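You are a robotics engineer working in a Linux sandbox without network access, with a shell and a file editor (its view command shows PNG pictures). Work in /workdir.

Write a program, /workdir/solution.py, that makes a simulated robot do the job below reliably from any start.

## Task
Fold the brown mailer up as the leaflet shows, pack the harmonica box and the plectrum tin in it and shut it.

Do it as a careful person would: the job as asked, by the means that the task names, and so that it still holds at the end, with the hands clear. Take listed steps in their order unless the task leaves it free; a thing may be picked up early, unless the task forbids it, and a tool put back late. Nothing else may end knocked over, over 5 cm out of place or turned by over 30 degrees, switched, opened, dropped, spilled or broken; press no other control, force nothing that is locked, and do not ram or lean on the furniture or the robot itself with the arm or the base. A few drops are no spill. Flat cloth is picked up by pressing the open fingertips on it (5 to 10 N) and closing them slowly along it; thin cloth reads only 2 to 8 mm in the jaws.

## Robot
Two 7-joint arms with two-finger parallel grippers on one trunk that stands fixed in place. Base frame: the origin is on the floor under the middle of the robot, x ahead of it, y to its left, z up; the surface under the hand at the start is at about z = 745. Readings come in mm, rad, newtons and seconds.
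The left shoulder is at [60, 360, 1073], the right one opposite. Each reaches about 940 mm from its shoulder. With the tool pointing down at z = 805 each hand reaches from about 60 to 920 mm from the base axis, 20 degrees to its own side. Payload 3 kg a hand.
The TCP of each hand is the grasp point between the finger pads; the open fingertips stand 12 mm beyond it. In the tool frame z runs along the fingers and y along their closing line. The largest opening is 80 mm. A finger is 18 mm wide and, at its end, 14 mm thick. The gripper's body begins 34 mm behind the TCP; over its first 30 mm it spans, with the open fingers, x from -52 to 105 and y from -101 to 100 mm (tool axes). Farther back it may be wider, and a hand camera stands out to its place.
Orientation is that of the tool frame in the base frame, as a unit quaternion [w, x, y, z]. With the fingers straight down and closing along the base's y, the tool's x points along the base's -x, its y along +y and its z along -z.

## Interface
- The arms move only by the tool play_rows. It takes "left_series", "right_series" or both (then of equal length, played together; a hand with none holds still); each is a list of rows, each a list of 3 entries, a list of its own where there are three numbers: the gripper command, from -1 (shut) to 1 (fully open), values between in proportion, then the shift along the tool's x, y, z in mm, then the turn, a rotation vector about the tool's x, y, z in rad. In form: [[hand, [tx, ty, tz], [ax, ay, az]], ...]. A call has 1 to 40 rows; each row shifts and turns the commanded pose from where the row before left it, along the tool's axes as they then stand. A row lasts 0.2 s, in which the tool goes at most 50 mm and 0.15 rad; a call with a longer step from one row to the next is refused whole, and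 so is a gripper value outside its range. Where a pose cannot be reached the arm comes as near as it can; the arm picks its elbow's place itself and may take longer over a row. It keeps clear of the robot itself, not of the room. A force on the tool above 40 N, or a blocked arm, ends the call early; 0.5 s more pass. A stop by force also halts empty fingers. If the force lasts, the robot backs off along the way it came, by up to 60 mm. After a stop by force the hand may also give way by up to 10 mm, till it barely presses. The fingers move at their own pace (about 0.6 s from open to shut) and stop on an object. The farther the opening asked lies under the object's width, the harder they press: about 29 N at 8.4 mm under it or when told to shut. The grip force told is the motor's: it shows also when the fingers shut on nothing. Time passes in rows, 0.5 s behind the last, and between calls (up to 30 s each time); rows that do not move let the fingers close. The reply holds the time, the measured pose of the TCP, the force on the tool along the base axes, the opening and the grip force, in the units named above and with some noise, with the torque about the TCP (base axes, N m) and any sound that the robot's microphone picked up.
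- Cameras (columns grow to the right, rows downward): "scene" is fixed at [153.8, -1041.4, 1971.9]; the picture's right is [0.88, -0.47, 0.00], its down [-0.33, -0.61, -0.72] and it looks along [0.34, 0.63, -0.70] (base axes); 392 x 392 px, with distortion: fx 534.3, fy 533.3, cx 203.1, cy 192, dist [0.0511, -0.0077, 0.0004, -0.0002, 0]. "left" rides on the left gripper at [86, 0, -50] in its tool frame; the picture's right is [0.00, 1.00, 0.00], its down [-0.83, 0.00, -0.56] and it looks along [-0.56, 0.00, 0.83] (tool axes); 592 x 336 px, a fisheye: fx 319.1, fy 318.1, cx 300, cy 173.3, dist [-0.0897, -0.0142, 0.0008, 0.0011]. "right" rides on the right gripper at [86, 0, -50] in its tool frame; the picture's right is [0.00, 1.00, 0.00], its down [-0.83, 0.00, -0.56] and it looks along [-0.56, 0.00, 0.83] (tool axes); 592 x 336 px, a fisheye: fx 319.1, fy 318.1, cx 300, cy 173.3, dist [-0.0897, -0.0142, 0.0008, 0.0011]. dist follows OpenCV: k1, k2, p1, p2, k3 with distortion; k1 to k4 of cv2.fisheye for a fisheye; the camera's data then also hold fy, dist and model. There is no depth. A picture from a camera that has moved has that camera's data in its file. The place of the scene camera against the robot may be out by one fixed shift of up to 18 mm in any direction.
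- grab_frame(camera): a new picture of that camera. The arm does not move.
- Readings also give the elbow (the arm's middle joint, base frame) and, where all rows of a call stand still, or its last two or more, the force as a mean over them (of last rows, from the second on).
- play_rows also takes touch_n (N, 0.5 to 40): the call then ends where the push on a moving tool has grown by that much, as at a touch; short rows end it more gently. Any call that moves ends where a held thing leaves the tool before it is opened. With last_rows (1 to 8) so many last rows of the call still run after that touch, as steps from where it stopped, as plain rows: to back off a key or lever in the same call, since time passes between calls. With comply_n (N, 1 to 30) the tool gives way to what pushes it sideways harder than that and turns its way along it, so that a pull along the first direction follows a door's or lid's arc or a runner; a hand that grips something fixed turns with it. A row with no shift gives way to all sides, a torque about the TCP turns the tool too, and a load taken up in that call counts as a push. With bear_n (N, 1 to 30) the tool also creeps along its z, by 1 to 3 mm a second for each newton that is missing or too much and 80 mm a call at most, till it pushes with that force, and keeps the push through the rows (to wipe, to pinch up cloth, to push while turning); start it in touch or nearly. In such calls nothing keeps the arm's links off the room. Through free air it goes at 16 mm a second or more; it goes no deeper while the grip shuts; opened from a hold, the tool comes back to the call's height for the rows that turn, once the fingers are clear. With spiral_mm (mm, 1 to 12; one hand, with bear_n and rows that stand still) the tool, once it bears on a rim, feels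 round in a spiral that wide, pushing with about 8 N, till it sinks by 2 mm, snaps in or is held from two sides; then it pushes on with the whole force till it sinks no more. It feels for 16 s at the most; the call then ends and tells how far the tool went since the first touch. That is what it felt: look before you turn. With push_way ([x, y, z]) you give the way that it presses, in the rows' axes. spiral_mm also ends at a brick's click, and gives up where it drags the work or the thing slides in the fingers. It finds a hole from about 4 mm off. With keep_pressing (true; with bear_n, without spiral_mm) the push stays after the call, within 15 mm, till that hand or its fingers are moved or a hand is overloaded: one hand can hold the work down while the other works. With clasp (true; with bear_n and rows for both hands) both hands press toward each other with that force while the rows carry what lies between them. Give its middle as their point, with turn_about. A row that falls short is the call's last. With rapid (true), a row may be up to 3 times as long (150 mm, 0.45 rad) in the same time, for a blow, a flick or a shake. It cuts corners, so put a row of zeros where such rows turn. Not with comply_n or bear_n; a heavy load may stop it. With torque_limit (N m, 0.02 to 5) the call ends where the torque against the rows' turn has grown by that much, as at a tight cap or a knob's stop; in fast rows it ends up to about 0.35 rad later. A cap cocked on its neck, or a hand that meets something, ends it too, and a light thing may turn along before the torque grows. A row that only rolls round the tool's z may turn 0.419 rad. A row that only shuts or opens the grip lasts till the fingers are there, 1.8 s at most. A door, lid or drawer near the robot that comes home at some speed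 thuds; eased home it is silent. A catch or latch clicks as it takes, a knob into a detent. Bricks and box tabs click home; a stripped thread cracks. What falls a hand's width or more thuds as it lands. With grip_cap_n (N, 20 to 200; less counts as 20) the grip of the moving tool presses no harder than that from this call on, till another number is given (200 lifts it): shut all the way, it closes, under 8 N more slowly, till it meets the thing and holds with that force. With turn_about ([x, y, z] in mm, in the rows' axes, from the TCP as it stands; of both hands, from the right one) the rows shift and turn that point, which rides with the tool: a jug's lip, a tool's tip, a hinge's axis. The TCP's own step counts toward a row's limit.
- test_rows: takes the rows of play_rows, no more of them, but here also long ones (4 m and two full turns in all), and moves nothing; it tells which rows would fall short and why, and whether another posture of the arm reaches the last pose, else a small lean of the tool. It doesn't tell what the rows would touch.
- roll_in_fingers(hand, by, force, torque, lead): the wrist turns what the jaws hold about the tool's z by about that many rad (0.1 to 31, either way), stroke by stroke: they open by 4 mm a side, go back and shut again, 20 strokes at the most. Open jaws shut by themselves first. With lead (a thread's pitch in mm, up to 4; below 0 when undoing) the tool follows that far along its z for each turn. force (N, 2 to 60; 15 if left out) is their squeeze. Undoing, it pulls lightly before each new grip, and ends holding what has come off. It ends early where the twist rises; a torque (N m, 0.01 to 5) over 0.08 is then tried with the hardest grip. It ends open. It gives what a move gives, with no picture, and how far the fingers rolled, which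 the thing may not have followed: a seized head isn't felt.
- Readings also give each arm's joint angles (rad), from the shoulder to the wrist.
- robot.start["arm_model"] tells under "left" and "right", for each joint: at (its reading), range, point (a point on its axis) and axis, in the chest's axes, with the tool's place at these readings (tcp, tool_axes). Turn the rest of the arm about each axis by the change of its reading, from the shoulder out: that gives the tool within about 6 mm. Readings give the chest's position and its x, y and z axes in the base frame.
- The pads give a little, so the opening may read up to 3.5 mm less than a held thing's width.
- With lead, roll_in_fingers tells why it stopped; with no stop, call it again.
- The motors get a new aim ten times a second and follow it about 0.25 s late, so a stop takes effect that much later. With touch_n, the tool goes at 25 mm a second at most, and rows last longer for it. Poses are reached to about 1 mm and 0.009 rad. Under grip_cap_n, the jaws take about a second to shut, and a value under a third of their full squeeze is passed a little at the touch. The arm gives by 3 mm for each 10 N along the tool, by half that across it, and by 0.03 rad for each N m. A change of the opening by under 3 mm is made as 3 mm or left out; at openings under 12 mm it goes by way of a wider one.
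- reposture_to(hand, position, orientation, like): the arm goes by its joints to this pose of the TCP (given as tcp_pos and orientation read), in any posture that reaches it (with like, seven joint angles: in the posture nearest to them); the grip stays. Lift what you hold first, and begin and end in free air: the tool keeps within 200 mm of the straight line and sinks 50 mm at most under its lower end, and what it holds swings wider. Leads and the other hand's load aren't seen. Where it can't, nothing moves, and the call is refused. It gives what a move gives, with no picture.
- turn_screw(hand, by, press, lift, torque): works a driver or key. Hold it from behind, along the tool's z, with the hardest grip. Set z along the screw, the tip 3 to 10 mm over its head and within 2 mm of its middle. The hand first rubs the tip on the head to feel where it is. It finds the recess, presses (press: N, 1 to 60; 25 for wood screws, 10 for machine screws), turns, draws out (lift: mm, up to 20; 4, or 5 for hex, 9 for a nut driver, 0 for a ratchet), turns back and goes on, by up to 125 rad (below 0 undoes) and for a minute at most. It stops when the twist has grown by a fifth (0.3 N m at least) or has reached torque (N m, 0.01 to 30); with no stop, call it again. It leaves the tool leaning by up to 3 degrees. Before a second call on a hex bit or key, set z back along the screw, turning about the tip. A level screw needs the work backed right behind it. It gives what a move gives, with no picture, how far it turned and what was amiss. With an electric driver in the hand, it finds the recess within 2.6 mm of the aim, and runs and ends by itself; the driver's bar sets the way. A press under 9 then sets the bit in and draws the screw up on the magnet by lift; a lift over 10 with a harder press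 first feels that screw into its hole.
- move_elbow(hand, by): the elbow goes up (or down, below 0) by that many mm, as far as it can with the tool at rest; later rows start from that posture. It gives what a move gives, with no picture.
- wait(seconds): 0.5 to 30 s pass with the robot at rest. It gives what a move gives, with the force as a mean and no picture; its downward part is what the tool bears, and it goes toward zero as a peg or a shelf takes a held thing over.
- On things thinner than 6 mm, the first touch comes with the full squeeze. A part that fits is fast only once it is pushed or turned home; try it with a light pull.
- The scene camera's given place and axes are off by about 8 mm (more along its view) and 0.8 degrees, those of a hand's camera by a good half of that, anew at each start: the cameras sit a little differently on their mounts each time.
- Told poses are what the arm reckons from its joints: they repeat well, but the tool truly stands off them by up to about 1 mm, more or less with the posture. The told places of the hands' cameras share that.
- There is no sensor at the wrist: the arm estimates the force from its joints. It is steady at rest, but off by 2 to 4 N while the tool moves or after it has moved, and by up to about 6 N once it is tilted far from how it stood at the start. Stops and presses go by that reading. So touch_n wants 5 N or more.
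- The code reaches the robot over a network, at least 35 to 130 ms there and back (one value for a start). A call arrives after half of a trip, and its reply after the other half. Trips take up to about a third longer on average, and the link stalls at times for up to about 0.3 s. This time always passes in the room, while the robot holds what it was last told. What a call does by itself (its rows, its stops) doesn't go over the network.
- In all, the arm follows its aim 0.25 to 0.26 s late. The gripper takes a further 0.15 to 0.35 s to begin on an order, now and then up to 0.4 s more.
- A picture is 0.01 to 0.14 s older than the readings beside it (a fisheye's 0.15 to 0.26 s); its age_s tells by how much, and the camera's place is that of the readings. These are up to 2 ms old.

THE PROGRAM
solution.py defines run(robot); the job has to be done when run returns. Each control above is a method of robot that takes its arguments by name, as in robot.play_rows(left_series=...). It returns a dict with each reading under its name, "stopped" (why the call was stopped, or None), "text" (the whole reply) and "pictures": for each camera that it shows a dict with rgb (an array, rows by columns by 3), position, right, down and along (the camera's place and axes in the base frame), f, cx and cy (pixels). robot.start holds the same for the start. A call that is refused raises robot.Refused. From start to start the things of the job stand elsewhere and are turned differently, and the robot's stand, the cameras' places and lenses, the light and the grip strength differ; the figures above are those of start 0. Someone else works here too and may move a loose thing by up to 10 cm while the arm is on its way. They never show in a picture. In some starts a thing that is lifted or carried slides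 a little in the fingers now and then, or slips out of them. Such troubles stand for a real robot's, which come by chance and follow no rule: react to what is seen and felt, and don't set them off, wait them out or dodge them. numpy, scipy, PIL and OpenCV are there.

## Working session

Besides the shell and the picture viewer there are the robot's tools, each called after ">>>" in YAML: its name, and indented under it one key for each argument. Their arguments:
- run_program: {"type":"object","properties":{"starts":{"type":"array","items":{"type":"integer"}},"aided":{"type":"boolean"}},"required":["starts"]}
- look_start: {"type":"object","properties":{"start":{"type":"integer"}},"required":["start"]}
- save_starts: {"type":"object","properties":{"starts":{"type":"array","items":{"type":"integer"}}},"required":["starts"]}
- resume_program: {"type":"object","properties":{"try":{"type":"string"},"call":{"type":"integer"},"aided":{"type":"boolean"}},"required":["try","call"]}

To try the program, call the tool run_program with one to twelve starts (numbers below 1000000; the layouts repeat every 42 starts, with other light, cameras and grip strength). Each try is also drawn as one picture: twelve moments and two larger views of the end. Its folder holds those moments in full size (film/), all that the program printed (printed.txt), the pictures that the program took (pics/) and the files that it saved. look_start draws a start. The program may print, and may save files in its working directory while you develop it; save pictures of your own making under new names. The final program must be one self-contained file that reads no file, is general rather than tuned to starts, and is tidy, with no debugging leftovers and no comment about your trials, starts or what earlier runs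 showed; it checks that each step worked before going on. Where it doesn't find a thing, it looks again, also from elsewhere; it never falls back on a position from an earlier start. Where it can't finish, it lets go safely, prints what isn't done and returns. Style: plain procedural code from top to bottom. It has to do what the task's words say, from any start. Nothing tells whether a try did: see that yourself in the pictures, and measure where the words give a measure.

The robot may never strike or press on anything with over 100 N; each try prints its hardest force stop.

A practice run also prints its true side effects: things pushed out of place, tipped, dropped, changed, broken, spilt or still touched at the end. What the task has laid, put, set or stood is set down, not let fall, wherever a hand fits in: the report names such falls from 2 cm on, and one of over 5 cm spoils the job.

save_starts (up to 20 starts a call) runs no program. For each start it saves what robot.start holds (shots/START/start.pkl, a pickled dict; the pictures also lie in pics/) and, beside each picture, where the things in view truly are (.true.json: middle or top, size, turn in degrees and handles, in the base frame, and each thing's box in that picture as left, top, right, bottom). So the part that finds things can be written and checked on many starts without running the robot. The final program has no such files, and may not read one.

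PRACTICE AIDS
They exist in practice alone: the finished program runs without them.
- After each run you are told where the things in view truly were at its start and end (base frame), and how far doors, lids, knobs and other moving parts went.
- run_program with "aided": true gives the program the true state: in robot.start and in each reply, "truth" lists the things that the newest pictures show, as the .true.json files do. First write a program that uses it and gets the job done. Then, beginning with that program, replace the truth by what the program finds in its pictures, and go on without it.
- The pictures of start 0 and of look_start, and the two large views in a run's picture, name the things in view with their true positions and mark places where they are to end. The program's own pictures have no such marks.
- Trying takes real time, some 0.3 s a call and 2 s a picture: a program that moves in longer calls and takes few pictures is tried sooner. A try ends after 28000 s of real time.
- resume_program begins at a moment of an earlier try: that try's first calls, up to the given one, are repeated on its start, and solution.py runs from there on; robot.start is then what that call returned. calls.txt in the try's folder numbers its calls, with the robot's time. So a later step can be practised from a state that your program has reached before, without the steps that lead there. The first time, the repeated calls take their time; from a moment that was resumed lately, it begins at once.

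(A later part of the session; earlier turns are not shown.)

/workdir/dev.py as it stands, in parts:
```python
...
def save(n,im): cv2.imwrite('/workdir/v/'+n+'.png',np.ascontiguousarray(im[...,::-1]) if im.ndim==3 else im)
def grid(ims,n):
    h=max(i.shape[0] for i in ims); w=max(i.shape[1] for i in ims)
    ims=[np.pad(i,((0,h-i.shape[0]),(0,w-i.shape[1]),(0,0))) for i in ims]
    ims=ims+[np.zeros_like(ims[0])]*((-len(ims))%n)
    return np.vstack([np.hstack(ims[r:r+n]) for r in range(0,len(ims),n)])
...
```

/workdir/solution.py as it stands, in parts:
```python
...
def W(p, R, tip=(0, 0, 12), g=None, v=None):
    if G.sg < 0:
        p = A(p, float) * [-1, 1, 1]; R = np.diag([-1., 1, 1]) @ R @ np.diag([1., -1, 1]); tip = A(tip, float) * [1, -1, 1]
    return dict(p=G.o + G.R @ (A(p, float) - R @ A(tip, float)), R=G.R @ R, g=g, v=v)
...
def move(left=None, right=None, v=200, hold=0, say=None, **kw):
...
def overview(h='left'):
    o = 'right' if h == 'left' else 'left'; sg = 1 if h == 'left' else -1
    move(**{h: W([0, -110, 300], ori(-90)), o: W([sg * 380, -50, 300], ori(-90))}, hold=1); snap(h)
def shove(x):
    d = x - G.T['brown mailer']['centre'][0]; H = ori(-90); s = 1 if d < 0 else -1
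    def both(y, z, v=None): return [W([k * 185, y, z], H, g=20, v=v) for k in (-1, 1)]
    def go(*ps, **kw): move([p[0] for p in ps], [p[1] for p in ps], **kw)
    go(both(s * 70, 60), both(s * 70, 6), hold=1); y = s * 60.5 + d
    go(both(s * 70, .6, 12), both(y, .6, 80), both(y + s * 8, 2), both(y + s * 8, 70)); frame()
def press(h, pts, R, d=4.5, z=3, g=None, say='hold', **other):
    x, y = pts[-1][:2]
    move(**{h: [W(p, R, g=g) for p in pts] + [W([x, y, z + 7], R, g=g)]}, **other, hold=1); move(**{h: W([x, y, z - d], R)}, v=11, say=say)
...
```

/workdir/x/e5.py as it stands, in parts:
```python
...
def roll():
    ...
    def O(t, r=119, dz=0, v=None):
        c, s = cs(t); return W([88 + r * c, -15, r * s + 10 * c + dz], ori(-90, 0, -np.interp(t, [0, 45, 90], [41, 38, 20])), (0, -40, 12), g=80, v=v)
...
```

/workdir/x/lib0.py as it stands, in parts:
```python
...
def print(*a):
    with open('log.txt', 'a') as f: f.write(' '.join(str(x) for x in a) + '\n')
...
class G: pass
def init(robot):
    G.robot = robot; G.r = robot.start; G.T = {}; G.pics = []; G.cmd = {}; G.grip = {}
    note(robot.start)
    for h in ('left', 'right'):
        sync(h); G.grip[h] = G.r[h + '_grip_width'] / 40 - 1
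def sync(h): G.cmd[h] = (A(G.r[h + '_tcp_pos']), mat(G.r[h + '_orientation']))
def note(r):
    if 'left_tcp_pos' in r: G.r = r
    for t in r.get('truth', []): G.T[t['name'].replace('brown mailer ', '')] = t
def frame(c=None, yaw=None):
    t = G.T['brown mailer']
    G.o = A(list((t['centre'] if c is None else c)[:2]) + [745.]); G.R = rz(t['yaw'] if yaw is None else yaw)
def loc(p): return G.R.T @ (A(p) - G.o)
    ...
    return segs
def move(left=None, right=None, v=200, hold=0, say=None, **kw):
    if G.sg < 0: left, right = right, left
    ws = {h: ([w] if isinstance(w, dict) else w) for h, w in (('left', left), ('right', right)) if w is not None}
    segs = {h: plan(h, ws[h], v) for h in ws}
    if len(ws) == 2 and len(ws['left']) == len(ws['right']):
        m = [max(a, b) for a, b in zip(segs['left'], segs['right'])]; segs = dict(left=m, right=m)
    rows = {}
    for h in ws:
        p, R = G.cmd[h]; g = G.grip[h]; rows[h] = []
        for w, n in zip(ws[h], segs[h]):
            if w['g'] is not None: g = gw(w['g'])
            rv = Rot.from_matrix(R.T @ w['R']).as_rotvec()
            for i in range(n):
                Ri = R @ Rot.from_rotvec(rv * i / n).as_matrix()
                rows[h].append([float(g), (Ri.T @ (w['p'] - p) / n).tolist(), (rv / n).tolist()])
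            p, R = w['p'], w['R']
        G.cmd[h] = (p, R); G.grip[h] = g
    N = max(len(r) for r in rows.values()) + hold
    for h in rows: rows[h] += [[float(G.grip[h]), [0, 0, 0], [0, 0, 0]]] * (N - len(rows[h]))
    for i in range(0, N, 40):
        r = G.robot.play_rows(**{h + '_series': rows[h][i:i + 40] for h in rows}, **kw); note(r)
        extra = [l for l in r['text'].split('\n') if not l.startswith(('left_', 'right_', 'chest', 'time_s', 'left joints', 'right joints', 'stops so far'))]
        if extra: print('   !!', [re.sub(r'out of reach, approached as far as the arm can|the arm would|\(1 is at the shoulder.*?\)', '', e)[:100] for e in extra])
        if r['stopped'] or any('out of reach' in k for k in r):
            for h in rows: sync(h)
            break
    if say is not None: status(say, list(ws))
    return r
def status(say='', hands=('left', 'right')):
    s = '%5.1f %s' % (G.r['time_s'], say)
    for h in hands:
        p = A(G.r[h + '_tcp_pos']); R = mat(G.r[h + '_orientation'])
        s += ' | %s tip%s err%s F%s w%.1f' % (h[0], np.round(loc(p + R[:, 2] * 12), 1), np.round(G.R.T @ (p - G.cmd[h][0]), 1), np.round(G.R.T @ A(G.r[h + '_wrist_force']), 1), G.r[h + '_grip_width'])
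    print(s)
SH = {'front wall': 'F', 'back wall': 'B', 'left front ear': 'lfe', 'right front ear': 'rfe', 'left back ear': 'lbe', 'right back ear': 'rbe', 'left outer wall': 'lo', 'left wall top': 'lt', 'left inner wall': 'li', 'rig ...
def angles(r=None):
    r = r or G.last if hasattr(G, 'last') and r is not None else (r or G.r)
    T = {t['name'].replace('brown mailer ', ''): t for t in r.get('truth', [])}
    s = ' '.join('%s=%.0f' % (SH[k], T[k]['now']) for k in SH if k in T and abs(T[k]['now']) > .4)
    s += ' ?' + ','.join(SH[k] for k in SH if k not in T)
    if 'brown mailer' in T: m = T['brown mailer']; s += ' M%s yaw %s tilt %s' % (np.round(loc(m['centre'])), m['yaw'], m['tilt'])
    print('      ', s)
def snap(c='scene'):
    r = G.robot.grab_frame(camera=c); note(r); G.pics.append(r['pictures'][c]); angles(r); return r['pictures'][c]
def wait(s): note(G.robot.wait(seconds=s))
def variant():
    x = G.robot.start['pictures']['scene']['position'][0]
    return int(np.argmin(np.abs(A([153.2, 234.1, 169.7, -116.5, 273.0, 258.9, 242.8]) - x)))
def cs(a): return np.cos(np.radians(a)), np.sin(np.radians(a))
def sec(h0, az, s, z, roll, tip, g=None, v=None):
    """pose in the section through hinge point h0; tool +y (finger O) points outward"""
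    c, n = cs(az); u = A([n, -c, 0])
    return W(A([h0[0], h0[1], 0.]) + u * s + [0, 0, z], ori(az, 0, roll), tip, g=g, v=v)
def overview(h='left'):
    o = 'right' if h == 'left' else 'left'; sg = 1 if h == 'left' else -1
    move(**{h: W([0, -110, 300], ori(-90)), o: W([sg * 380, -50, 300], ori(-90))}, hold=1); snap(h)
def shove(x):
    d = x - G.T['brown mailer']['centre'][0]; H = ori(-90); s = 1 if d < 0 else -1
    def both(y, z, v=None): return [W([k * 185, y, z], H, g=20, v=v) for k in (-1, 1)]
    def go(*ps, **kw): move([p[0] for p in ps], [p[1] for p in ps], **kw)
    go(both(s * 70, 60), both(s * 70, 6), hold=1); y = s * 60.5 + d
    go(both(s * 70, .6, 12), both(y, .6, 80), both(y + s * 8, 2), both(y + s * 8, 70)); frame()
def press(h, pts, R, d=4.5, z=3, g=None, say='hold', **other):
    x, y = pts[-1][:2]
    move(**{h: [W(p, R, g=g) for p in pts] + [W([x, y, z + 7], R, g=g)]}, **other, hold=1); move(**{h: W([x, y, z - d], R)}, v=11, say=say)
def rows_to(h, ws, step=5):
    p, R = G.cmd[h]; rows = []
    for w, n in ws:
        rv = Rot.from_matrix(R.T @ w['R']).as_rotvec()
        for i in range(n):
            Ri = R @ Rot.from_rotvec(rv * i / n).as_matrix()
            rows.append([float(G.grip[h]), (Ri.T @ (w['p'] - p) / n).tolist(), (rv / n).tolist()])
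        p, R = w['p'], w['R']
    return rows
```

View /workdir/v/a.png

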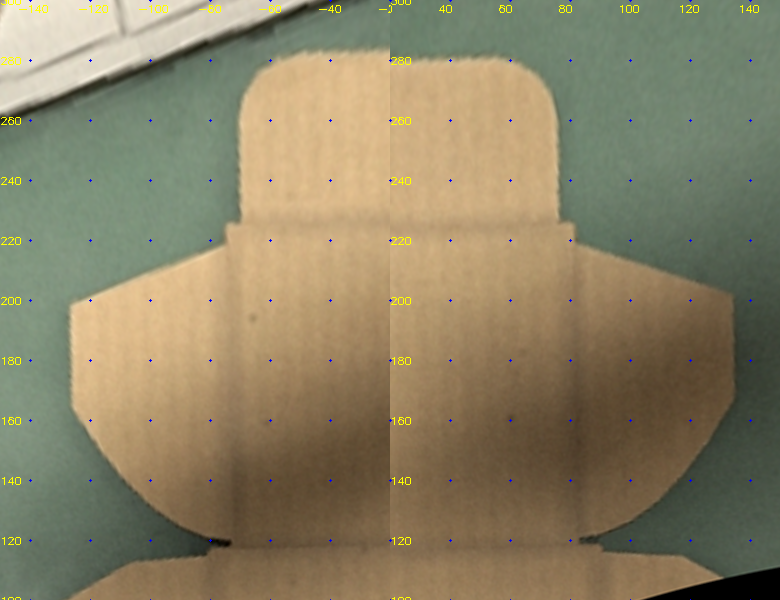

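```bash
cd /workdir && cat > geo.py <<'EOF'
"""offline geometry: blank model, hand model, clearances, drawing"""
import numpy as np, cv2
from scipy.spatial.transform import Rotation as Rot
A=lambda x: np.array(x,float)
def rx(a): return Rot.from_euler('x',a,degrees=True).as_matrix()
def ry(a): return Rot.from_euler('y',a,degrees=True).as_matrix()
def rz(a): return Rot.from_euler('z',a,degrees=True).as_matrix()
def cs(a): return np.cos(np.radians(a)),np.sin(np.radians(a))
def ori(az,pitch=0,roll=0): return rz(az)@np.diag([1.,-1,-1])@ry(-pitch)@rx(roll)
def rect(x0,x1,y0,y1): return [(x0,y0),(x1,y0),(x1,y1),(x0,y1)]
ear=[(85,59.5),(133,59.5),(136,62.5),(136,101),(112,116),(85,116)]
wing=[(77+d,122+46*(d/53)**2) for d in np.linspace(0,53,7)]+[(130,203),(77,222)]
tuck=[(-72,229.5),(72,229.5)]+[(52+20*cs(a)[0],266+20*cs(a)[1]) for a in (0,30,60,90)]+[(-52+20*cs(a)[0],266+20*cs(a)[1]) for a in (90,120,150,180)]
# name: parent, hinge point, axis, outline
PAN={'floor':(None,None,None,rect(-88,88,-56.5,56.5)),
 'F':('floor',(0,-56.5),(-1,0),rect(-85,85,-119,-56.5)),'B':('floor',(0,56.5),(1,0),rect(-85,85,56.5,120)),
 'L':('B',(0,120),(1,0),rect(-77,77,120,229.5)),'T':('L',(0,229.5),(1,0),tuck)}
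for n,s in (('r',1),('l',-1)):
    m=lambda P,t=1:[(s*x,t*y) for x,y in P]
    PAN[n+'fe']=('F',(85*s,0),(0,-s),m(ear,-1)); PAN[n+'be']=('B',(85*s,0),(0,-s),m(ear)); PAN[n+'w']=('L',(77*s,0),(0,-s),m(wing))
    PAN[n+'o']=('floor',(88*s,0),(0,-s),m(rect(88,151.5,-58,58))); PAN[n+'t']=(n+'o',(151.5*s,0),(0,-s),m(rect(151.5,158,-53,53)))
    PAN[n+'i']=(n+'t',(158*s,0),(0,-s),m([(158,-53),(218.3,-50),(218.3,50),(158,53)]))
def poses(ang):
    T={}
    for n,(par,h,ax,_) in PAN.items():
        if par is None: T[n]=(np.eye(3),A([0,0,1.5])); continue
        Q=Rot.from_rotvec(A([*ax,0])*np.radians(ang.get(n,0))).as_matrix(); h=A([*h,0]); R,t=T[par]
        T[n]=(R@Q,t+R@(h-Q@h))
    return T
def pt(ang,n,x,y,z=0): R,t=poses(ang)[n]; return R@A([x,y,z])+t
def hexa(x,y0,y1,z,x2=None,y02=None,y12=None):
    a=[(x[0],y0,z[0]),(x[1],y0,z[0]),(x[1],y1,z[0]),(x[0],y1,z[0])]
    x2=x2 or x; y02=y0 if y02 is None else y02; y12=y1 if y12 is None else y12
    return A(a+[(x2[0],y02,z[1]),(x2[1],y02,z[1]),(x2[1],y12,z[1]),(x2[0],y12,z[1])])
FACES=[(0,1,2,3),(4,5,6,7),(0,1,5,4),(1,2,6,5),(2,3,7,6),(3,0,4,7)]
def parts(g):
    h=g/2; P={}
    for n,s in (('+',1),('-',-1)):
        P['tip'+n]=hexa((-8.8,8.8),s*h,s*(h+13.2),(12,-6))
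        P['fl'+n]=hexa((-8.8,8.8),s*h,s*(h+14),(-6,-20),(-10.5,10.5),s*h,s*(h+26))
        P['ba'+n]=hexa((-10.5,10.5),s*h,s*(h+26),(-20,-34))
    P['body']=hexa((-22,22),-100,100,(-34,-48),(-29,29)); P['body2']=hexa((-29,29),-101,101,(-48,-100)); P['box']=hexa((-52,-28),-17,17,(-40,-85))
    P['cam']=hexa((75,105),-22,22,(-40,-75)); P['brk']=hexa((28,85),-15,15,(-60,-100))
    P['wr']=hexa((-40,40),-40,40,(-100,-150)); P['wr2']=hexa((-48,48),-48,48,(-150,-260))
    return P
_c={}
def cloud(g):
    g=round(g,1)
    if g not in _c:
        out={}
        for n,V in parts(g).items():
            pts=[]; st=2 if n[:2] in('ti','fl','ba') else 4
            for f in FACES:
                a,b,c,d=V[list(f)]; u=np.linspace(0,1,int(np.linalg.norm(b-a)/st)+2)[:,None,None]; v=np.linspace(0,1,int(np.linalg.norm(d-a)/st)+2)[None,:,None]
                pts.append(((a*(1-u)+b*u)*(1-v)+(d*(1-u)+c*u)*v).reshape(-1,3))
            out[n]=np.vstack(pts)
        _c[g]=out
    return _c[g]
def H(p,R,tip=(0,0,12),g=80): return (A(p)-R@A(tip),R,g)
def polyd(P,poly):
    poly=A(poly); a=poly; b=np.roll(poly,-1,0); e=b-a; d=P[:,None]-a
    t=np.clip((d*e).sum(-1)/(e*e).sum(-1),0,1); dist=np.linalg.norm(d-t[...,None]*e,axis=-1).min(1)
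    cr=e[:,0]*d[...,1]-e[:,1]*d[...,0]
    return np.where((cr>=0).all(1)|(cr<=0).all(1),0,dist)
def clear(hand,ang,lim=8,other=None):
    p,R,g=hand; T=poses(ang); out={}
    for n,C in cloud(g).items():
        C=C@R.T+p
        if C[:,2].min()<lim: out[n,'table']=C[:,2].min()
        for k,(Q,t) in T.items():
            L=(C-t)@Q; poly=A(PAN[k][3]); lo,hi=poly.min(0)-lim,poly.max(0)+lim
            L=L[(np.abs(L[:,2])<lim+1.5)&(L[:,0]>lo[0])&(L[:,0]<hi[0])&(L[:,1]>lo[1])&(L[:,1]<hi[1])]
            if len(L):
                d2=polyd(L[:,:2],poly); dz=np.abs(L[:,2])-1.5
                d=np.where(d2>0,np.hypot(d2,np.maximum(dz,0)),dz).min()
                if d<lim: out[n,k]=d
    return out
def handgap(h1,h2):
    from scipy.spatial import cKDTree
    C=[np.vstack(list(cloud(g).values()))[::3]@R.T+p for p,R,g in (h1,h2)]
    return cKDTree(C[0]).query(C[1])[0].min()
def show(tag,hand,ang,lim=8,other=None):
    c=clear(hand,ang,lim); s=' '.join('%s/%s=%.0f'%(*k,v) for k,v in sorted(c.items(),key=lambda x:x[1]))
    if other is not None: s+=' | gap %.0f'%handgap(hand,other)
    print(tag,s)
def draw(hands,ang,az=-60,el=25,sc=1.0,size=(380,330),c=(20,20,90)):
    V=rz(-az-90); V=rx(el-90)@V
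    polys=[]
    for k,(Q,t) in poses(ang).items():
        poly=A(PAN[k][3]); m=poly.mean(0)
        for a,b in zip(poly,np.roll(poly,-1,0)):
            for w0,w1 in ((0,.5),(.5,1)):
                tri=A([m+(a-m)*w0,m+(a-m)*w1,m+(b-m)*w1,m+(b-m)*w0]); polys.append((np.c_[tri,np.zeros(4)]@Q.T+t,(215,170,110),[1] if w1==1 else [],Q[:,2]))
    for (p,R,g),col in zip(hands,((120,160,255),(120,220,140))):
        for n,Vv in parts(g).items():
            Vv=Vv@R.T+p
            for f in FACES:
                q=Vv[list(f)]; nn=np.cross(q[1]-q[0],q[3]-q[0]); polys.append((q,col,[0,1,2,3],nn/np.linalg.norm(nn)))
    im=np.full((size[1],size[0],3),255,np.uint8); zb=np.full(im.shape[:2],-1e9); yy,xx=np.mgrid[:size[1],:size[0]]
    for q,col,ed,nn in polys:
        s=(q-A(c))@V.T; uv=np.c_[size[0]/2+s[:,0]*sc,size[1]/2-s[:,1]*sc]; n=V@nn
        m=np.zeros(im.shape[:2],np.uint8); cv2.fillPoly(m,[np.round(uv).astype(np.int32)],1)
        for e in ed: cv2.line(m,tuple(np.round(uv[e]).astype(int)),tuple(np.round(uv[(e+1)%4]).astype(int)),2)
        z=np.full(zb.shape,s[:,2].mean()) if abs(n[2])<.05 else s[0,2]-(n[0]*((xx-size[0]/2)/sc-s[0,0])+n[1]*((size[1]/2-yy)/sc-s[0,1]))/n[2]
        z=np.clip(z,s[:,2].min(),s[:,2].max())+(m==2)*1.5
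        k=(m>0)&(z>zb); zb[k]=z[k]; im[k]=A(col)*(.55+.45*abs(n@A([.3,.6,.74]))); im[k&(m==2)]=40
    return im
EOF
cat > /tmp/a.py <<'EOF'
import sys; sys.path.insert(0,'/workdir')
from geo import *; import dev
ang=dict(B=35,F=60)
hold=H([-60,20,3],ori(180,10),g=30)
def arc(a,r=55,x=60,roll=33): return H([x,-56.5-r*cs(a)[0],r*cs(a)[1]],ori(0,0,roll),(0,40,12),80)
show('hold018',hold,ang)
for a in (0,30,60,90,110):
    ang['F']=a
    for nm,hold in (('A',H([-70,20,3],ori(-90,-10,15),g=30)),('B',H([-70,35,3],ori(-120,0,20),g=30))):
        show('hold%s %d'%(nm,a),hold,ang,12,arc(a))
    show('   lifter',arc(a),ang)
dev.save('a',np.hstack([draw([hold,arc(110)],ang,az) for az in (-60,0)]))
EOF
time python3 /tmp/a.py
```

```text
hold018 tip+/floor=-1 tip-/floor=-1 body/lw=-1 body/L=-1 body/lfe=-0 body/F=0 tip+/table=1 tip-/table=1 body2/lfe=5 body/B=6 body2/F=6 body2/lw=7 tip+/B=7 body/lbe=8
holdA 0 tip+/table=-6 tip+/lo=-1 tip+/floor=-1 tip-/floor=2 tip-/table=5 fl+/lo=8 fl+/table=11 fl+/floor=12 | gap 42
holdB 0 tip+/table=-7 tip+/floor=-1 tip+/lo=-1 body/lbe=-1 tip+/lbe=1 tip+/B=2 fl+/lbe=4 tip-/floor=5 body2/lbe=5 ba+/lbe=6 fl+/lo=7 tip-/table=8 fl+/B=9 fl+/floor=9 fl+/table=10 box/B=12 | gap 51
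   lifter tip+/table=-7 tip+/F=-1 body/table=6 fl+/table=7
holdA 30 tip+/table=-6 tip+/lo=-1 tip+/floor=-1 tip-/floor=2 tip-/table=5 fl+/lo=8 fl+/table=11 fl+/floor=12 | gap 46
holdB 30 tip+/table=-7 tip+/floor=-1 tip+/lo=-1 body/lbe=-1 tip+/lbe=1 tip+/B=2 fl+/lbe=4 tip-/floor=5 body2/lbe=5 ba+/lbe=6 fl+/lo=7 tip-/table=8 fl+/B=9 fl+/floor=9 fl+/table=10 box/B=12 | gap 57
   lifter tip+/F=-1
holdA 60 tip+/table=-6 tip+/lo=-1 tip+/floor=-1 tip-/floor=2 tip-/table=5 fl+/lo=8 fl+/table=11 fl+/floor=12 | gap 42
holdB 60 tip+/table=-7 tip+/floor=-1 tip+/lo=-1 body/lbe=-1 tip+/lbe=1 tip+/B=2 fl+/lbe=4 tip-/floor=5 body2/lbe=5 ba+/lbe=6 fl+/lo=7 tip-/table=8 fl+/B=9 fl+/floor=9 fl+/table=10 box/B=12 | gap 51
   lifter tip+/F=-1
holdA 90 tip+/table=-6 tip+/lo=-1 tip+/floor=-1 cam/lfe=1 tip-/floor=2 cam/F=3 tip-/table=5 fl+/lo=8 fl+/table=11 fl+/floor=12 | gap 40
holdB 90 tip+/table=-7 tip+/floor=-1 tip+/lo=-1 body/lbe=-1 tip+/lbe=1 tip+/B=2 cam/lfe=2 fl+/lbe=4 tip-/floor=5 body2/lbe=5 ba+/lbe=6 fl+/lo=7 tip-/table=8 fl+/B=9 fl+/floor=9 fl+/table=10 box/B=12 | gap 40
   lifter tip+/F=-1
holdA 110 tip+/table=-6 tip+/lo=-1 tip+/floor=-1 tip-/floor=2 tip-/table=5 fl+/lo=8 cam/lfe=9 cam/F=10 fl+/table=11 fl+/floor=12 | gap 30
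holdB 110 tip+/table=-7 tip+/floor=-1 tip+/lo=-1 body/lbe=-1 tip+/lbe=1 cam/lfe=1 tip+/B=2 fl+/lbe=4 tip-/floor=5 body2/lbe=5 ba+/lbe=6 fl+/lo=7 tip-/table=8 fl+/B=9 fl+/floor=9 fl+/table=10 box/B=12 | gap 30
   lifter tip+/F=-1
real	0m1.815s
user	0m1.576s
sys	0m0.336s
```

View /workdir/v/a.png

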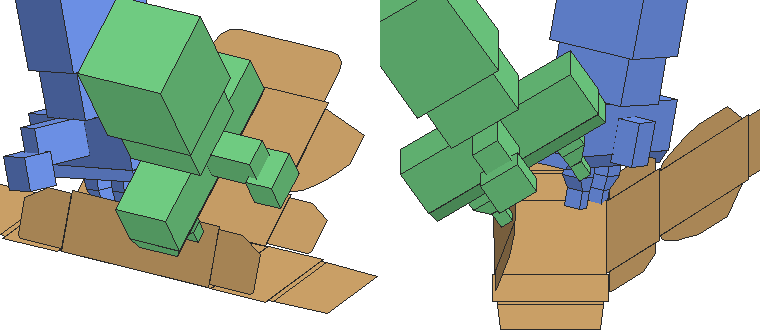

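```bash
cd /workdir && cat > srch.py <<'EOF'
from geo import *
import itertools,sys
def ppts(ang,names,st=9):
    out=[]; T=poses(ang)
    for k in names:
        poly=A(PAN[k][3]); lo,hi=poly.min(0),poly.max(0)
        g=np.stack(np.meshgrid(np.arange(lo[0],hi[0],st),np.arange(lo[1],hi[1],st)),-1).reshape(-1,2); g=g[polyd(g,poly)==0]
        e=np.vstack([np.linspace(a,b,int(np.linalg.norm(b-a)/5)+2)[:-1] for a,b in zip(poly,np.roll(poly,-1,0))])
        P=np.vstack([g,e]); Q,t=T[k]; out.append(np.c_[P,np.zeros(len(P))]@Q.T+t)
    return np.vstack(out).astype(np.float32)
def boxes(g):
    P=parts(g); n=list(P); lo=A([P[k].min(0) for k in n]); hi=A([P[k].max(0) for k in n])
    for i,k in enumerate(n):
        if k=='fl+': hi[i,1]-=6
        if k=='fl-': lo[i,1]+=6
    return n,((lo+hi)/2).astype(np.float32),((hi-lo)/2).astype(np.float32),np.vstack([P[k] for k in n])
def bd(P,p,R,c,h):
    L=(P-p.astype(np.float32))@R.astype(np.float32); d=np.maximum(np.abs(L[:,None]-c)-h,0)
    return np.sqrt((d*d).sum(-1).min(0))-1.5
if __name__=='__main__':
    F=float(sys.argv[1]); fe=float(sys.argv[2]); es=list(range(0,166,15))
    base=dict(F=F,rfe=fe,B=90)
    res={}
    oris=[(az,p,r) for az in range(-180,180,15) for p in range(-75,46,15) for r in (-30,-15,0,15,30)]
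    RS=[ori(*o) for o in oris]
    for g,s in ((0,1),(40,1),(40,-1),(80,1),(80,-1)):
        n,c,h,V=boxes(g); work=[i for i,k in enumerate(n) if k[-1]==('+' if s>0 else '-') or (g==0 and k[-1] in '+-')]
        rest=[i for i in range(len(n)) if i not in work]; tipV=np.vstack([V[i*8:i*8+8] for i in work if n[i][:3]=='tip'])
        tc=tipV[tipV[:,2]>10].mean(0); S=np.full((len(es),len(oris)),-99.); Z=np.zeros_like(S)
        for ie,e in enumerate(es):
            ang=dict(base,rbe=e); O=ppts(dict(ang,B=90+(6 if e<90 else 0)),['B','L','rw','F','rfe'],14); O=O[O[:,0]>-30]; E=ppts(ang,['rbe'],12)
            u=A([cs(e)[0],-cs(e)[1],0]); nn=A([-cs(e)[1],-cs(e)[0],0])
            for io,R in enumerate(RS):
                if R[0,2]>.2: continue
                W_=tipV@R.T; w=W_@nn; k=W_[w>w.max()-1].mean(0)
                for z in (8,18,28,40):
                    p=A([85,56.5,0])+u*38-nn*1.5-k; p[2]=z-W_[:,2].min()
                    t=(V@R.T+p)[:,2].reshape(-1,8).min(1)[rest].min()-3
                    if t<4: continue
                    m=min(t,bd(E,p,R,c[rest],h[rest]).min())
                    if m<3: continue
                    d=bd(O,p,R,c,h); m=min(m,d[rest].min(),d[work].min()+4); sc=min(m,12)-(k[2]+p[2])*.1
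                    if sc>S[ie,io]: S[ie,io]=sc; Z[ie,io]=z
        Q=Rot.from_matrix(np.array(RS)).as_quat(); D=np.degrees(2*np.arccos(np.clip(np.abs(Q@Q.T),0,1))); pen=np.where(D>23,1e3,D*.03)
        best=S[0].copy(); tot=S[0].copy(); back=[]
        for ie in range(1,len(es)):
            cand=(tot-pen)+0; j=cand.argmax(1); back.append(j); tot=cand[np.arange(len(j)),j]+np.where(S[ie]<3,S[ie]*3-9,S[ie])
        i=tot.argmax(); path=[i]
        for j in back[::-1]: i=j[i]; path.append(i)
        print(g,s,'%.0f'%tot.max(),' '.join('%d:%s z%d s%.0f'%(e,str(oris[i]).replace(' ',''),Z[ie,i],S[ie,i]) for ie,(e,i) in enumerate(zip(es,path[::-1]))),flush=True)
EOF
(timeout 550 python3 srch.py 56 0 > /tmp/s1.txt &  timeout 550 python3 srch.py 20 0 > /tmp/s2.txt; wait); cat /tmp/s1.txt; echo; cat /tmp/s2.txt
```

```text
0 1 50 0:(165,-45,15) z18 s10 15:(150,-45,15) z18 s10 30:(120,-45,30) z28 s6 45:(105,-45,30) z40 s6 60:(90,-30,30) z28 s4 75:(75,-30,30) z18 s2 90:(60,-45,30) z40 s7 105:(60,-45,30) z40 s6 120:(60,-45,30) z40 s4 135:(60,-45,30) z40 s1 150:(75,-60,30) z40 s4 165:(75,-60,15) z40 s3
40 1 38 0:(-120,-30,-30) z40 s7 15:(-135,-45,-30) z40 s7 30:(-165,-45,-15) z28 s8 45:(-165,-45,-15) z28 s7 60:(-180,-60,0) z28 s8 75:(165,-75,15) z40 s4 90:(135,-60,30) z40 s5 105:(120,-60,30) z40 s6 120:(120,-60,30) z40 s6 135:(105,-60,30) z40 s-0 150:(90,-60,30) z40 s-0 165:(75,-60,30) z40 s4
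40 -1 58 0:(-180,-45,0) z18 s9 15:(165,-45,0) z18 s9 30:(135,-45,15) z28 s8 45:(120,-45,15) z28 s8 60:(90,-45,30) z40 s8 75:(75,-45,30) z40 s3 90:(90,-60,30) z40 s7 105:(105,-60,15) z40 s3 120:(120,-60,0) z40 s1 135:(105,-60,0) z40 s5 150:(105,-60,-15) z40 s5 165:(75,-60,15) z40 s4
80 1 57 0:(-135,-30,-15) z40 s7 15:(-150,-30,0) z18 s9 30:(-150,-45,0) z18 s9 45:(-165,-60,0) z28 s8 60:(165,-60,15) z40 s6 75:(135,-60,30) z40 s6 90:(135,-45,15) z40 s6 105:(120,-45,15) z40 s6 120:(120,-45,15) z28 s4 135:(120,-45,15) z28 s3 150:(120,-45,0) z40 s2 165:(105,-60,0) z40 s2
80 -1 77 0:(-180,-45,0) z18 s9 15:(165,-45,0) z18 s9 30:(150,-45,0) z18 s9 45:(135,-45,0) z18 s7 60:(105,-45,15) z40 s8 75:(90,-45,15) z40 s6 90:(105,-60,0) z40 s6 105:(105,-60,0) z40 s4 120:(105,-60,0) z40 s4 135:(105,-60,0) z40 s6 150:(105,-60,-15) z40 s6 165:(120,-60,-30) z40 s6

0 1 82 0:(165,-45,15) z18 s10 15:(150,-45,15) z18 s10 30:(120,-45,30) z28 s6 45:(105,-45,30) z40 s6 60:(90,-60,30) z40 s3 75:(75,-60,30) z40 s7 90:(75,-60,15) z28 s8 105:(60,-60,15) z28 s8 120:(60,-60,15) z28 s8 135:(60,-60,15) z28 s7 150:(60,-60,15) z28 s7 165:(60,-60,15) z28 s7
40 1 90 0:(-120,-30,-30) z40 s7 15:(-135,-45,-30) z40 s7 30:(-165,-45,-15) z28 s8 45:(-180,-45,-15) z28 s8 60:(-180,-45,0) z18 s9 75:(165,-45,0) z18 s8 90:(165,-45,15) z8 s10 105:(150,-45,15) z8 s10 120:(135,-60,15) z28 s8 135:(120,-60,15) z28 s8 150:(120,-60,0) z28 s8 165:(120,-60,-15) z40 s6
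40 -1 92 0:(-180,-45,0) z18 s9 15:(165,-45,0) z18 s9 30:(135,-45,15) z28 s8 45:(120,-45,15) z28 s8 60:(90,-45,30) z40 s8 75:(75,-60,30) z40 s8 90:(90,-60,0) z28 s8 105:(90,-60,0) z28 s8 120:(90,-60,0) z28 s8 135:(90,-60,0) z28 s8 150:(90,-60,0) z28 s8 165:(120,-60,-30) z28 s8
80 1 102 0:(-135,-30,-15) z40 s7 15:(-150,-30,0) z18 s9 30:(-150,-45,0) z18 s9 45:(-150,-45,0) z18 s9 60:(-165,-45,15) z8 s9 75:(-180,-45,15) z8 s10 90:(165,-45,15) z8 s10 105:(150,-45,15) z8 s10 120:(135,-45,15) z8 s10 135:(120,-60,15) z28 s8 150:(120,-60,0) z28 s8 165:(120,-60,0) z28 s8
80 -1 90 0:(-150,-45,-15) z8 s10 15:(-165,-45,-15) z8 s10 30:(-180,-45,0) z18 s9 45:(165,-60,0) z28 s8 60:(-180,-75,-30) z40 s6 75:(165,-75,-30) z40 s6 90:(150,-60,-30) z28 s8 105:(135,-60,-30) z28 s8 120:(135,-60,-30) z28 s8 135:(135,-60,-30) z28 s8 150:(120,-60,-30) z28 s8 165:(120,-60,-30) z28 s7
```

```bash
cd /workdir
python3 - <<'EOF'
s=open('/workdir/x/lib0.py').read()
s=s.replace("G.robot = robot; G.r = robot.start;","G.rec = []; G.robot = robot; G.r = robot.start;")
a=s.index("def status("); b=s.index("def cs(a)")
new='''def status(say='', hands=('left', 'right')):
    s = '%d %.0fs %s' % (len(G.rec), G.r['time_s'], say)
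    for h in hands:
        e = G.R.T @ (A(G.r[h + '_tcp_pos']) - G.cmd[h][0]); F = G.R.T @ A(G.r[h + '_wrist_force']); w = G.r[h + '_grip_width']
        s += ' |%s F%d,%d,%d' % (h[0], *np.round(F))
        if np.linalg.norm(e) > 2.5: s += ' e%d,%d,%d' % tuple(np.round(e))
        if abs(w - 40 * G.grip[h] - 40) > 1.2: s += ' w%.1f' % w
    a = now(); old = G.rec[-1]['ang'] if G.rec else {}
    s += ' > ' + ' '.join('%s=%.0f' % (k, a[k]) for k in a if abs(a[k] - old.get(k, 0)) > 1.5)
    m = G.T['brown mailer']; c = loc(m['centre']) - [0, 0, 1]; dy = (m['yaw'] - G.yaw + 180) % 360 - 180
    if np.abs(c).max() > 1.6 or abs(dy) > 1 or m['tilt'] > 1: s += ' M%d,%d,%d y%d t%d' % (*np.round(c), dy, m['tilt'])
    G.rec.append(dict(say=say, ang=a, T=dict(G.T), o=G.o, R=G.R, r={k: v for k, v in G.r.items() if k.startswith(('left', 'right', 'time'))}))
    print(s)
SH = {'front wall': 'F', 'back wall': 'B', 'left front ear': 'lfe', 'right front ear': 'rfe', 'left back ear': 'lbe', 'right back ear': 'rbe', 'left outer wall': 'lo', 'left wall top': 'lt', 'left inner wall': 'li', 'right outer wall': 'ro', 'right wall top': 'rt', 'right inner wall': 'ri', 'lid': 'L', 'left lid wing': 'lw', 'right lid wing': 'rw', 'tuck flap': 'T'}
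def now(): return {SH[k]: G.T[k]['now'] for k in SH if k in G.T}
def ang(k):
    if G.sg < 0 and k[0] in 'lr': k = {'l': 'r', 'r': 'l'}[k[0]] + k[1:]
    return now()[k]
def need(k, lo, hi):
    if not lo <= ang(k) <= hi: raise Stop('%s=%.0f not in %d..%d' % (k, ang(k), lo, hi))
class Stop(Exception): pass
def snap(c='scene'):
    r = G.robot.grab_frame(camera=c); note(r); G.pics.append(r['pictures'][c]); return r['pictures'][c]
def wait(s): note(G.robot.wait(seconds=s))
def variant():
    x = G.robot.start['pictures']['scene']['position'][0]
    return int(np.argmin(np.abs(A([153.2, 234.1, 169.7, -116.5, 273.0, 258.9, 242.8]) - x)))
def here(h, d=(0, 0, 0), g=None, v=None):
    if G.sg < 0: h = {'left': 'right', 'right': 'left'}[h]
    p, R = G.cmd[h]; return dict(p=p + G.R @ (A(d, float) * [G.sg, 1, 1]), R=R, g=g, v=v)
def stages(robot, todo):
    init(robot); frame()
    try:
        for f, sg in todo:
            G.sg = sg; frame(); f(); print('#### end', f.__name__, sg, 't=%.1f' % G.r['time_s'], ' '.join('%s=%.0f' % kv for kv in now().items() if abs(kv[1]) > 1))
    except Stop as e:
        print('STOP', e); snap()
    finally:
        pickle.dump(G.rec, open('rec.pkl', 'wb'))
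'''
s=s[:a]+new+s[b:]
s=s.replace("G.R = rz(t['yaw'] if yaw is None else yaw)","G.yaw = t['yaw'] if yaw is None else yaw; G.R = rz(G.yaw)")
s=s.replace("""            for h in rows: sync(h)
            break""","""            if not soft: status('stopped ' + (say or ''), list(ws)); raise Stop(str(r['stopped'])[:60])
            for h in rows: sync(h)
            break""").replace("say=None, **kw):","say=None, soft=False, **kw):")
a=s.index("def sec("); b=s.index("def overview")
s=s[:a]+s[b:]
s=s[:s.index("def rows_to")]
open('/workdir/x/lib1.py','w').write(s)
EOF
cat > an <<'EOF'
#!/usr/bin/env python3
"""an RUN i [j...]: post-hoc clearances of recorded states; an RUN -d az el i j ...: draw"""
import sys,glob,pickle; sys.path.insert(0,'/workdir')
from geo import *; import dev
d=[x for x in sorted(glob.glob('/workdir/runs/*')) if sys.argv[1] in x][-1]; rec=pickle.load(open(d+'/rec.pkl','rb'))
def mat(q): return Rot.from_quat([q[1],q[2],q[3],q[0]]).as_matrix()
def state(i):
    s=rec[i]; m=s['T']['brown mailer']; Q=rz(m['yaw']); T=s['T']
    if m['tilt']>0 and all(k in T for k in ('front wall','left outer wall')):
        ex=Q[:,0]; a=A(T['front wall']['axis']); b=A(T['left outer wall']['axis']); a*=np.sign(a@Q[:,0]); b*=np.sign(b@Q[:,1]); u,_,vt=np.linalg.svd(np.c_[a,b,np.cross(a,b)]); Q=u@vt
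    o=A(m['centre'])+[0,0,.5]-Q@A([0,0,1.5])
    return [(Q.T@(A(s['r'][h+'_tcp_pos'])-o),Q.T@mat(s['r'][h+'_orientation']),max(0,round(s['r'][h+'_grip_width']))) for h in ('left','right')],s['ang']
a=sys.argv[2:]
if a[0]=='-d':
    ims=[]
    for i in map(int,a[3:]):
        hs,ang=state(i); im=draw(hs,ang,float(a[1]),float(a[2]),size=(340,300),c=(20,0,80),sc=.9); cv2.putText(im,'%d %s'%(i,rec[i]['say']),(3,14),0,.45,(255,0,0)); ims.append(im)
    dev.save('a',dev.grid(ims,3))
else:
    for i in map(int,a):
        hs,ang=state(i)
        for n,h in zip('LR',hs): show('%d %s %s'%(i,n,np.round(h[0]+h[1][:,2]*12)),h,ang,5,hs[0] if n=='R' else None)
EOF
chmod +x an
cat > lg <<'EOF'
#!/usr/bin/env python3
import sys,glob,re
a=sys.argv[1:]
ds=sorted(glob.glob('/workdir/runs/*'))
if a and not a[0].isdigit(): sel=[d for d in ds if a[0] in d]
else:
    last=ds[-1].split('/')[-1][:3]
    sel=[d for d in ds if d.split('/')[-1].startswith(last)]
    if a: sel=[d for d in sel if d.endswith('start'+a[0])]
for d in sel:
    print('==',d)
    try: print(open(d+'/log.txt').read())
    except Exception as e: print(e)
    try: print(''.join(open(d+'/printed.txt').readlines()[-8:]))
    except Exception: pass
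EOF
cat > /tmp/a.py <<'EOF'
import sys; sys.path.insert(0,'/workdir')
from geo import *; import dev
hold=H([-60,5,3],ori(-90,-5,0),g=20)
for B,F in ((0,0),(70,0),(28,52)): show('hold',hold,dict(B=B,F=F),12)
def arc(a,r=55,x=75,roll=33): return H([x,-56.5-r*cs(a)[0],r*cs(a)[1]],ori(0,0,roll),(0,40,12),80)
for a in (0,25,52): show('F1',arc(a),dict(B=28,F=a),10,hold)
hold=H([-190,0,3],ori(180,15),g=70)
print('B overfold')
for t in (25,45,70,90,110,130,150,165,172):
    roll=np.interp(t,[25,110,170],[-40,-40,-15]); c,s=cs(t); r=195; R=ori(-90,0,roll)
    n=A([0,s,-c]); V=parts(0); tv=np.vstack([V['tip+'],V['tip-']])[[0,1,2,3,8,9,10,11]]@R.T
    off=-(tv@n).min()+12*R[:,2]@n
    p=A([np.interp(t,[25,110,170],[55,50,20]),56.5+r*c,1.5+r*s])+n*(off+1.5)
    h=H(p,R,g=0); show('%d off%.1f'%(t,off),h,dict(B=t,F=22 if t<168 else 15),10,hold)
print('F overfold')
for t in (22,40,60,90,120,150,168):
    c,s=cs(t); r=50; R=ori(-90,20); n=A([0,-s,-c]); V=parts(80); tv=V['tip+'][:4]@R.T; off=-(tv@n).min()+12*R[:,2]@n
    p=A([-25,-56.5-r*c,1.5+r*s])+n*(off+1.5); show('%d off%.1f'%(t,off),H(p,R),dict(B=90,F=t,rbe=90,lbe=90),10,hold)
EOF
python3 /tmp/a.py
```

```text
hold tip+/floor=-1 tip-/floor=-1 tip+/table=2 tip-/table=2 tip+/lo=5
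hold tip+/floor=-1 tip-/floor=-1 tip+/table=2 tip-/table=2 tip+/lo=5 box/B=11
hold tip+/floor=-1 tip-/floor=-1 tip+/table=2 tip-/table=2 tip+/lo=5
F1 tip+/table=-7 tip+/F=-1 tip+/rfe=1 body/table=6 fl+/table=7 | gap 14
F1 tip+/F=-1 tip+/rfe=1 fl+/F=10 | gap 24
F1 tip+/F=-1 tip+/rfe=1 fl+/F=9 | gap 25
B overfold
25 off11.4 tip+/T=-1 fl+/T=-1 tip-/T=-1 fl-/T=-1 ba+/T=6 ba-/T=6 | gap 236
45 off12.2 fl+/T=-1 fl-/T=-1 tip-/T=-1 tip+/T=-1 ba+/T=1 ba-/T=4 | gap 241
70 off11.2 fl+/T=-1 tip+/T=-1 ba+/T=-1 fl-/T=-1 tip-/T=-1 ba-/T=3 | gap 222
90 off8.8 fl+/T=-1 fl-/T=-1 tip+/T=-0 tip-/T=-0 ba+/T=1 ba-/T=2 | gap 215
110 off11.2 tip-/T=-0 tip+/T=3 fl-/T=5 fl+/T=8 ba-/T=10 ba+/T=10 | gap 212
130 off11.2 tip-/T=-0 tip+/T=4 fl-/T=10 | gap 179
150 off8.9 tip-/T=0 tip+/T=5 | gap 148
165 off6.0 tip-/T=0 tip+/T=4 | gap 131
172 off4.6 tip-/T=-0 tip+/T=3 | gap 119
F overfold
22 off5.9 tip+/F=-1 tip-/F=-1 fl-/F=3 fl+/F=3 tip+/lfe=7 fl+/lfe=8 | gap 52
40 off7.6 tip+/F=-1 tip-/F=-1 fl+/F=2 fl-/F=2 tip+/lfe=7 fl+/lfe=7 | gap 53
60 off8.7 tip+/F=-1 tip-/F=-1 fl-/F=4 fl+/F=4 tip+/lfe=7 fl+/lfe=9 | gap 55
90 off8.3 tip-/F=-0 tip+/F=-0 tip+/lfe=7 fl-/F=10 fl+/F=10 | gap 56
120 off5.7 tip-/F=-0 tip+/F=-0 tip+/lfe=7 | gap 39
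150 off1.5 tip-/F=-0 tip+/F=0 tip+/lfe=7 | gap 30
168 off1.2 tip-/F=-0 tip+/F=-0 tip+/lfe=7 tip+/lbe=8 tip+/floor=9 tip-/floor=9 | gap 28
```

```bash
cd /workdir && cat > x/s1.py <<'EOF'
EDGE = 280
def look(): overview()
def pull(): shove(EDGE + 78); status('pulled')
def edge():
    H = ori(-90); S = ori(-90, 0, -42)
    def side(t, x=60, dz=0, v=None):
        c, s = cs(t); return W([x, 56.5 + 191 * c + 10.5 * s * -1, 191 * s + 10.5 * c + dz], rx(t * .5) @ S, (0, -40, 12), g=80, v=v)
    move([W([-30, -108, 70], H, g=10), W([-30, -108, 8], H), W([-30, -108, -6], H, v=30)], [W([200, 200, 120], H), side(0, 90, 40), side(0, 90, 6)], hold=1, say='seesaw')
    move(right=[side(0, 84, v=20), side(0, 60, v=50)], say='under')
    K = ori(-90, -5, 6)
    move([W([-30, -108, 8], H, v=50), W([-30, -108, 30], H)], say='down')
    press('left', [[-66, 0, 30]], K, g=0, d=3.5)
    move(right=[side(t, v=120) for t in (5, 10, 20, 30, 45, 60, 72)], say='B'); need('B', 55, 85)
    move(right=[side(45), side(25), side(20, 100), side(20, 150, 40)], hold=1, say='B off')
    def arc(a, r=55, v=None): return W([72, -56.5 - r * cs(a)[0], r * cs(a)[1]], ori(0, 0, 33), (0, 40, 12), g=80, v=v)
    move(right=[W([230, 20, 160], ori(-45)), W([150, -100, 110], ori(0, 0, 20)), arc(25, 100), arc(-5, 80), arc(-7)], say='F under')
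    move(right=[arc(a, v=70) for a in (5, 20, 35, 50)], say='F'); need('F', 40, 70)
    move(right=[arc(a) for a in (30, 15)] + [arc(15, 80), arc(40, 130), W([250, -80, 160], ori(-20))], say='F off')
def back():
    H = ori(-90); d = np.clip(490, EDGE + 78, EDGE + 185) - G.T['brown mailer']['centre'][0]
    move([here('left', (0, 0, 15), v=60), W([0, 20, 20], ori(-90, 10), g=80), W([0, 45, 9], ori(-90, 10)), W([0, 60 + d, 9], ori(-90, 10), v=70), W([0, 30 + d, 30], ori(-90, 10)), W([-100, d - 20, 110], H)], say='pushed')
def flap_hold(**other):
    press('left', [[-200, 0, 110], [-195, 0, 40]], ori(180, 15), g=70, d=3.5, **other)
def over_b():
    def side(t, x=60, dz=0, v=None):
        c, s = cs(t); off = np.interp(t, [25, 90, 120, 170], [-10, 9, 5, 1]); r = 195
        return W([x, 56.5 + r * c + off * s, 1.5 + r * s - off * c + dz], ori(-90, 0, np.interp(t, [110, 165], [-42, -15])), (0, -40, 12), g=80, v=v)
    t0 = ang('B') - 9
    flap_hold(right=[W([260, 100, 200], ori(-90)), side(t0, 110, 30), side(t0, 95)])
    move(right=side(t0), v=60, say='under')
    for ts in ((35, 50, 65), (80, 95, 110), (125, 140, 155), (165,), (172,)):
        move(right=[side(t, v=150) for t in ts], say='to %d' % ts[-1])
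    need('B', 150, 185)
    move(right=[side(t) for t in (155, 140, 125, 110, 95, 80)] + [side(80, 170)], hold=1, say='B off'); need('B', 70, 105)
def ear_b():
    if G.sg < 0:
        move([here('left', (0, 0, 0))], [here('right', (0, 0, 100), v=100), W([280, -60, 150], ori(180, -20))]); flap_hold()
    def P(e, r, z, R, dn=0, v=None):
        c, s = cs(e); u = A([c, -s, 0]); n = A([-s, -c, 0])
        V = A([[x, y, 12] for x in (-8.8, 8.8) for y in (40, 53.2)]) @ R.T; k = V[np.argmax(V @ n)] * .5 + V.mean(0) * .5
        p = A([85, 56.5, 0]) + u * r - k + n * (k @ n - (V @ n).max() - 1.5 - dn); p[2] = z - V[:, 2].min()
        return W(p, R, (0, 0, 0), g=80, v=v)
    R0 = ori(-165, -45, 0)
    path = [(0, 40, 14, R0), (20, 40, 14, R0), (40, 40, 14, ori(-165, -45, 5)), (60, 40, 10, ori(-165, -45, 12)), (75, 40, 9, ori(180, -45, 15)), (90, 40, 9, ori(165, -45, 15)),
            (105, 40, 9, ori(150, -45, 15)), (120, 40, 9, ori(135, -45, 15)), (135, 40, 14, ori(128, -50, 12)), (150, 40, 18, ori(120, -52, 5)), (168, 40, 18, ori(120, -52, 0))]
    move(right=[W([300, 20, 170], ori(-135, -15)), W([230, 20, 70], R0), P(0, 80, 20, R0, 14), P(0, 42, 14, R0, 14)], say='behind')
    for i in (0, 2, 4, 6, 8, 9, 10):
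        move(right=[P(*q, v=70) for q in path[max(i - 1, 0) if i < 9 else i:i + 1]], say='ear %d' % path[i][0])
    move(right=[P(*q, dn=4) for q in path[:4:-1]] + [P(*path[4], dn=12), W([220, -20, 90], ori(180, -30))], v=120, hold=1, say='ear off'); need('rbe', 60, 110)
def over_f():
    R = ori(-90, 20)
    def P(t, r=50, dz=0, v=None):
        c, s = cs(t); off = np.interp(t, [20, 60, 90, 150], [7.4, 10, 10, 3])
        return W([-20, -56.5 - r * c - off * s, 1.5 + r * s - off * c + dz], R, g=64, v=v)
    t0 = ang('F') - 2
    move(right=[W([200, -110, 160], ori(-90)), P(t0, 85, 90), P(t0, 80), P(t0, 56, v=50)], say='under')
    for ts in ((35, 50), (70, 90), (110, 130), (150, 168)):
        move(right=[P(t, v=90) for t in ts], say='to %d' % ts[-1])
    move(right=[P(t) for t in (150, 130, 110, 90, 75)] + [P(75, 50, 60), W([150, -130, 140], ori(-60))], hold=1, say='F off'); need('F', 70, 105)
def ear_f():
    R = ori(0)
    def I(x, y, z=25, g=50, v=None): return W([x, y, z], R, (0, -31.6, 12), g=g, v=v)
    move(right=[I(140, -90, 100), I(120, -85)], say='front')
    for ps in (((120, -56), (116, -40)), ((108, -28), (95, -20)), ((75, -17), (60, -24))):
        move(right=[I(*p) for p in ps], v=70, say='ear')
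    move(right=I(60, -23, g=6), hold=5, say='pinch')
    move(right=I(60, -23, g=70), hold=3, say='open')
    move(right=[I(60, -23, 90, g=70), I(200, -23, 120, g=70)], say='off'); need('rfe', 60, 110)
EOF
cat > x/run.py <<'EOF'
def run(robot): stages(robot, [(look, 1), (pull, 1), (edge, 1), (back, 1), (over_b, 1), (ear_b, 1)])
EOF
./mk x/lib1.py x/s1.py x/run.py; python3 -c "import ast;ast.parse(open('solution.py').read())"
```

```text
(no output)
```

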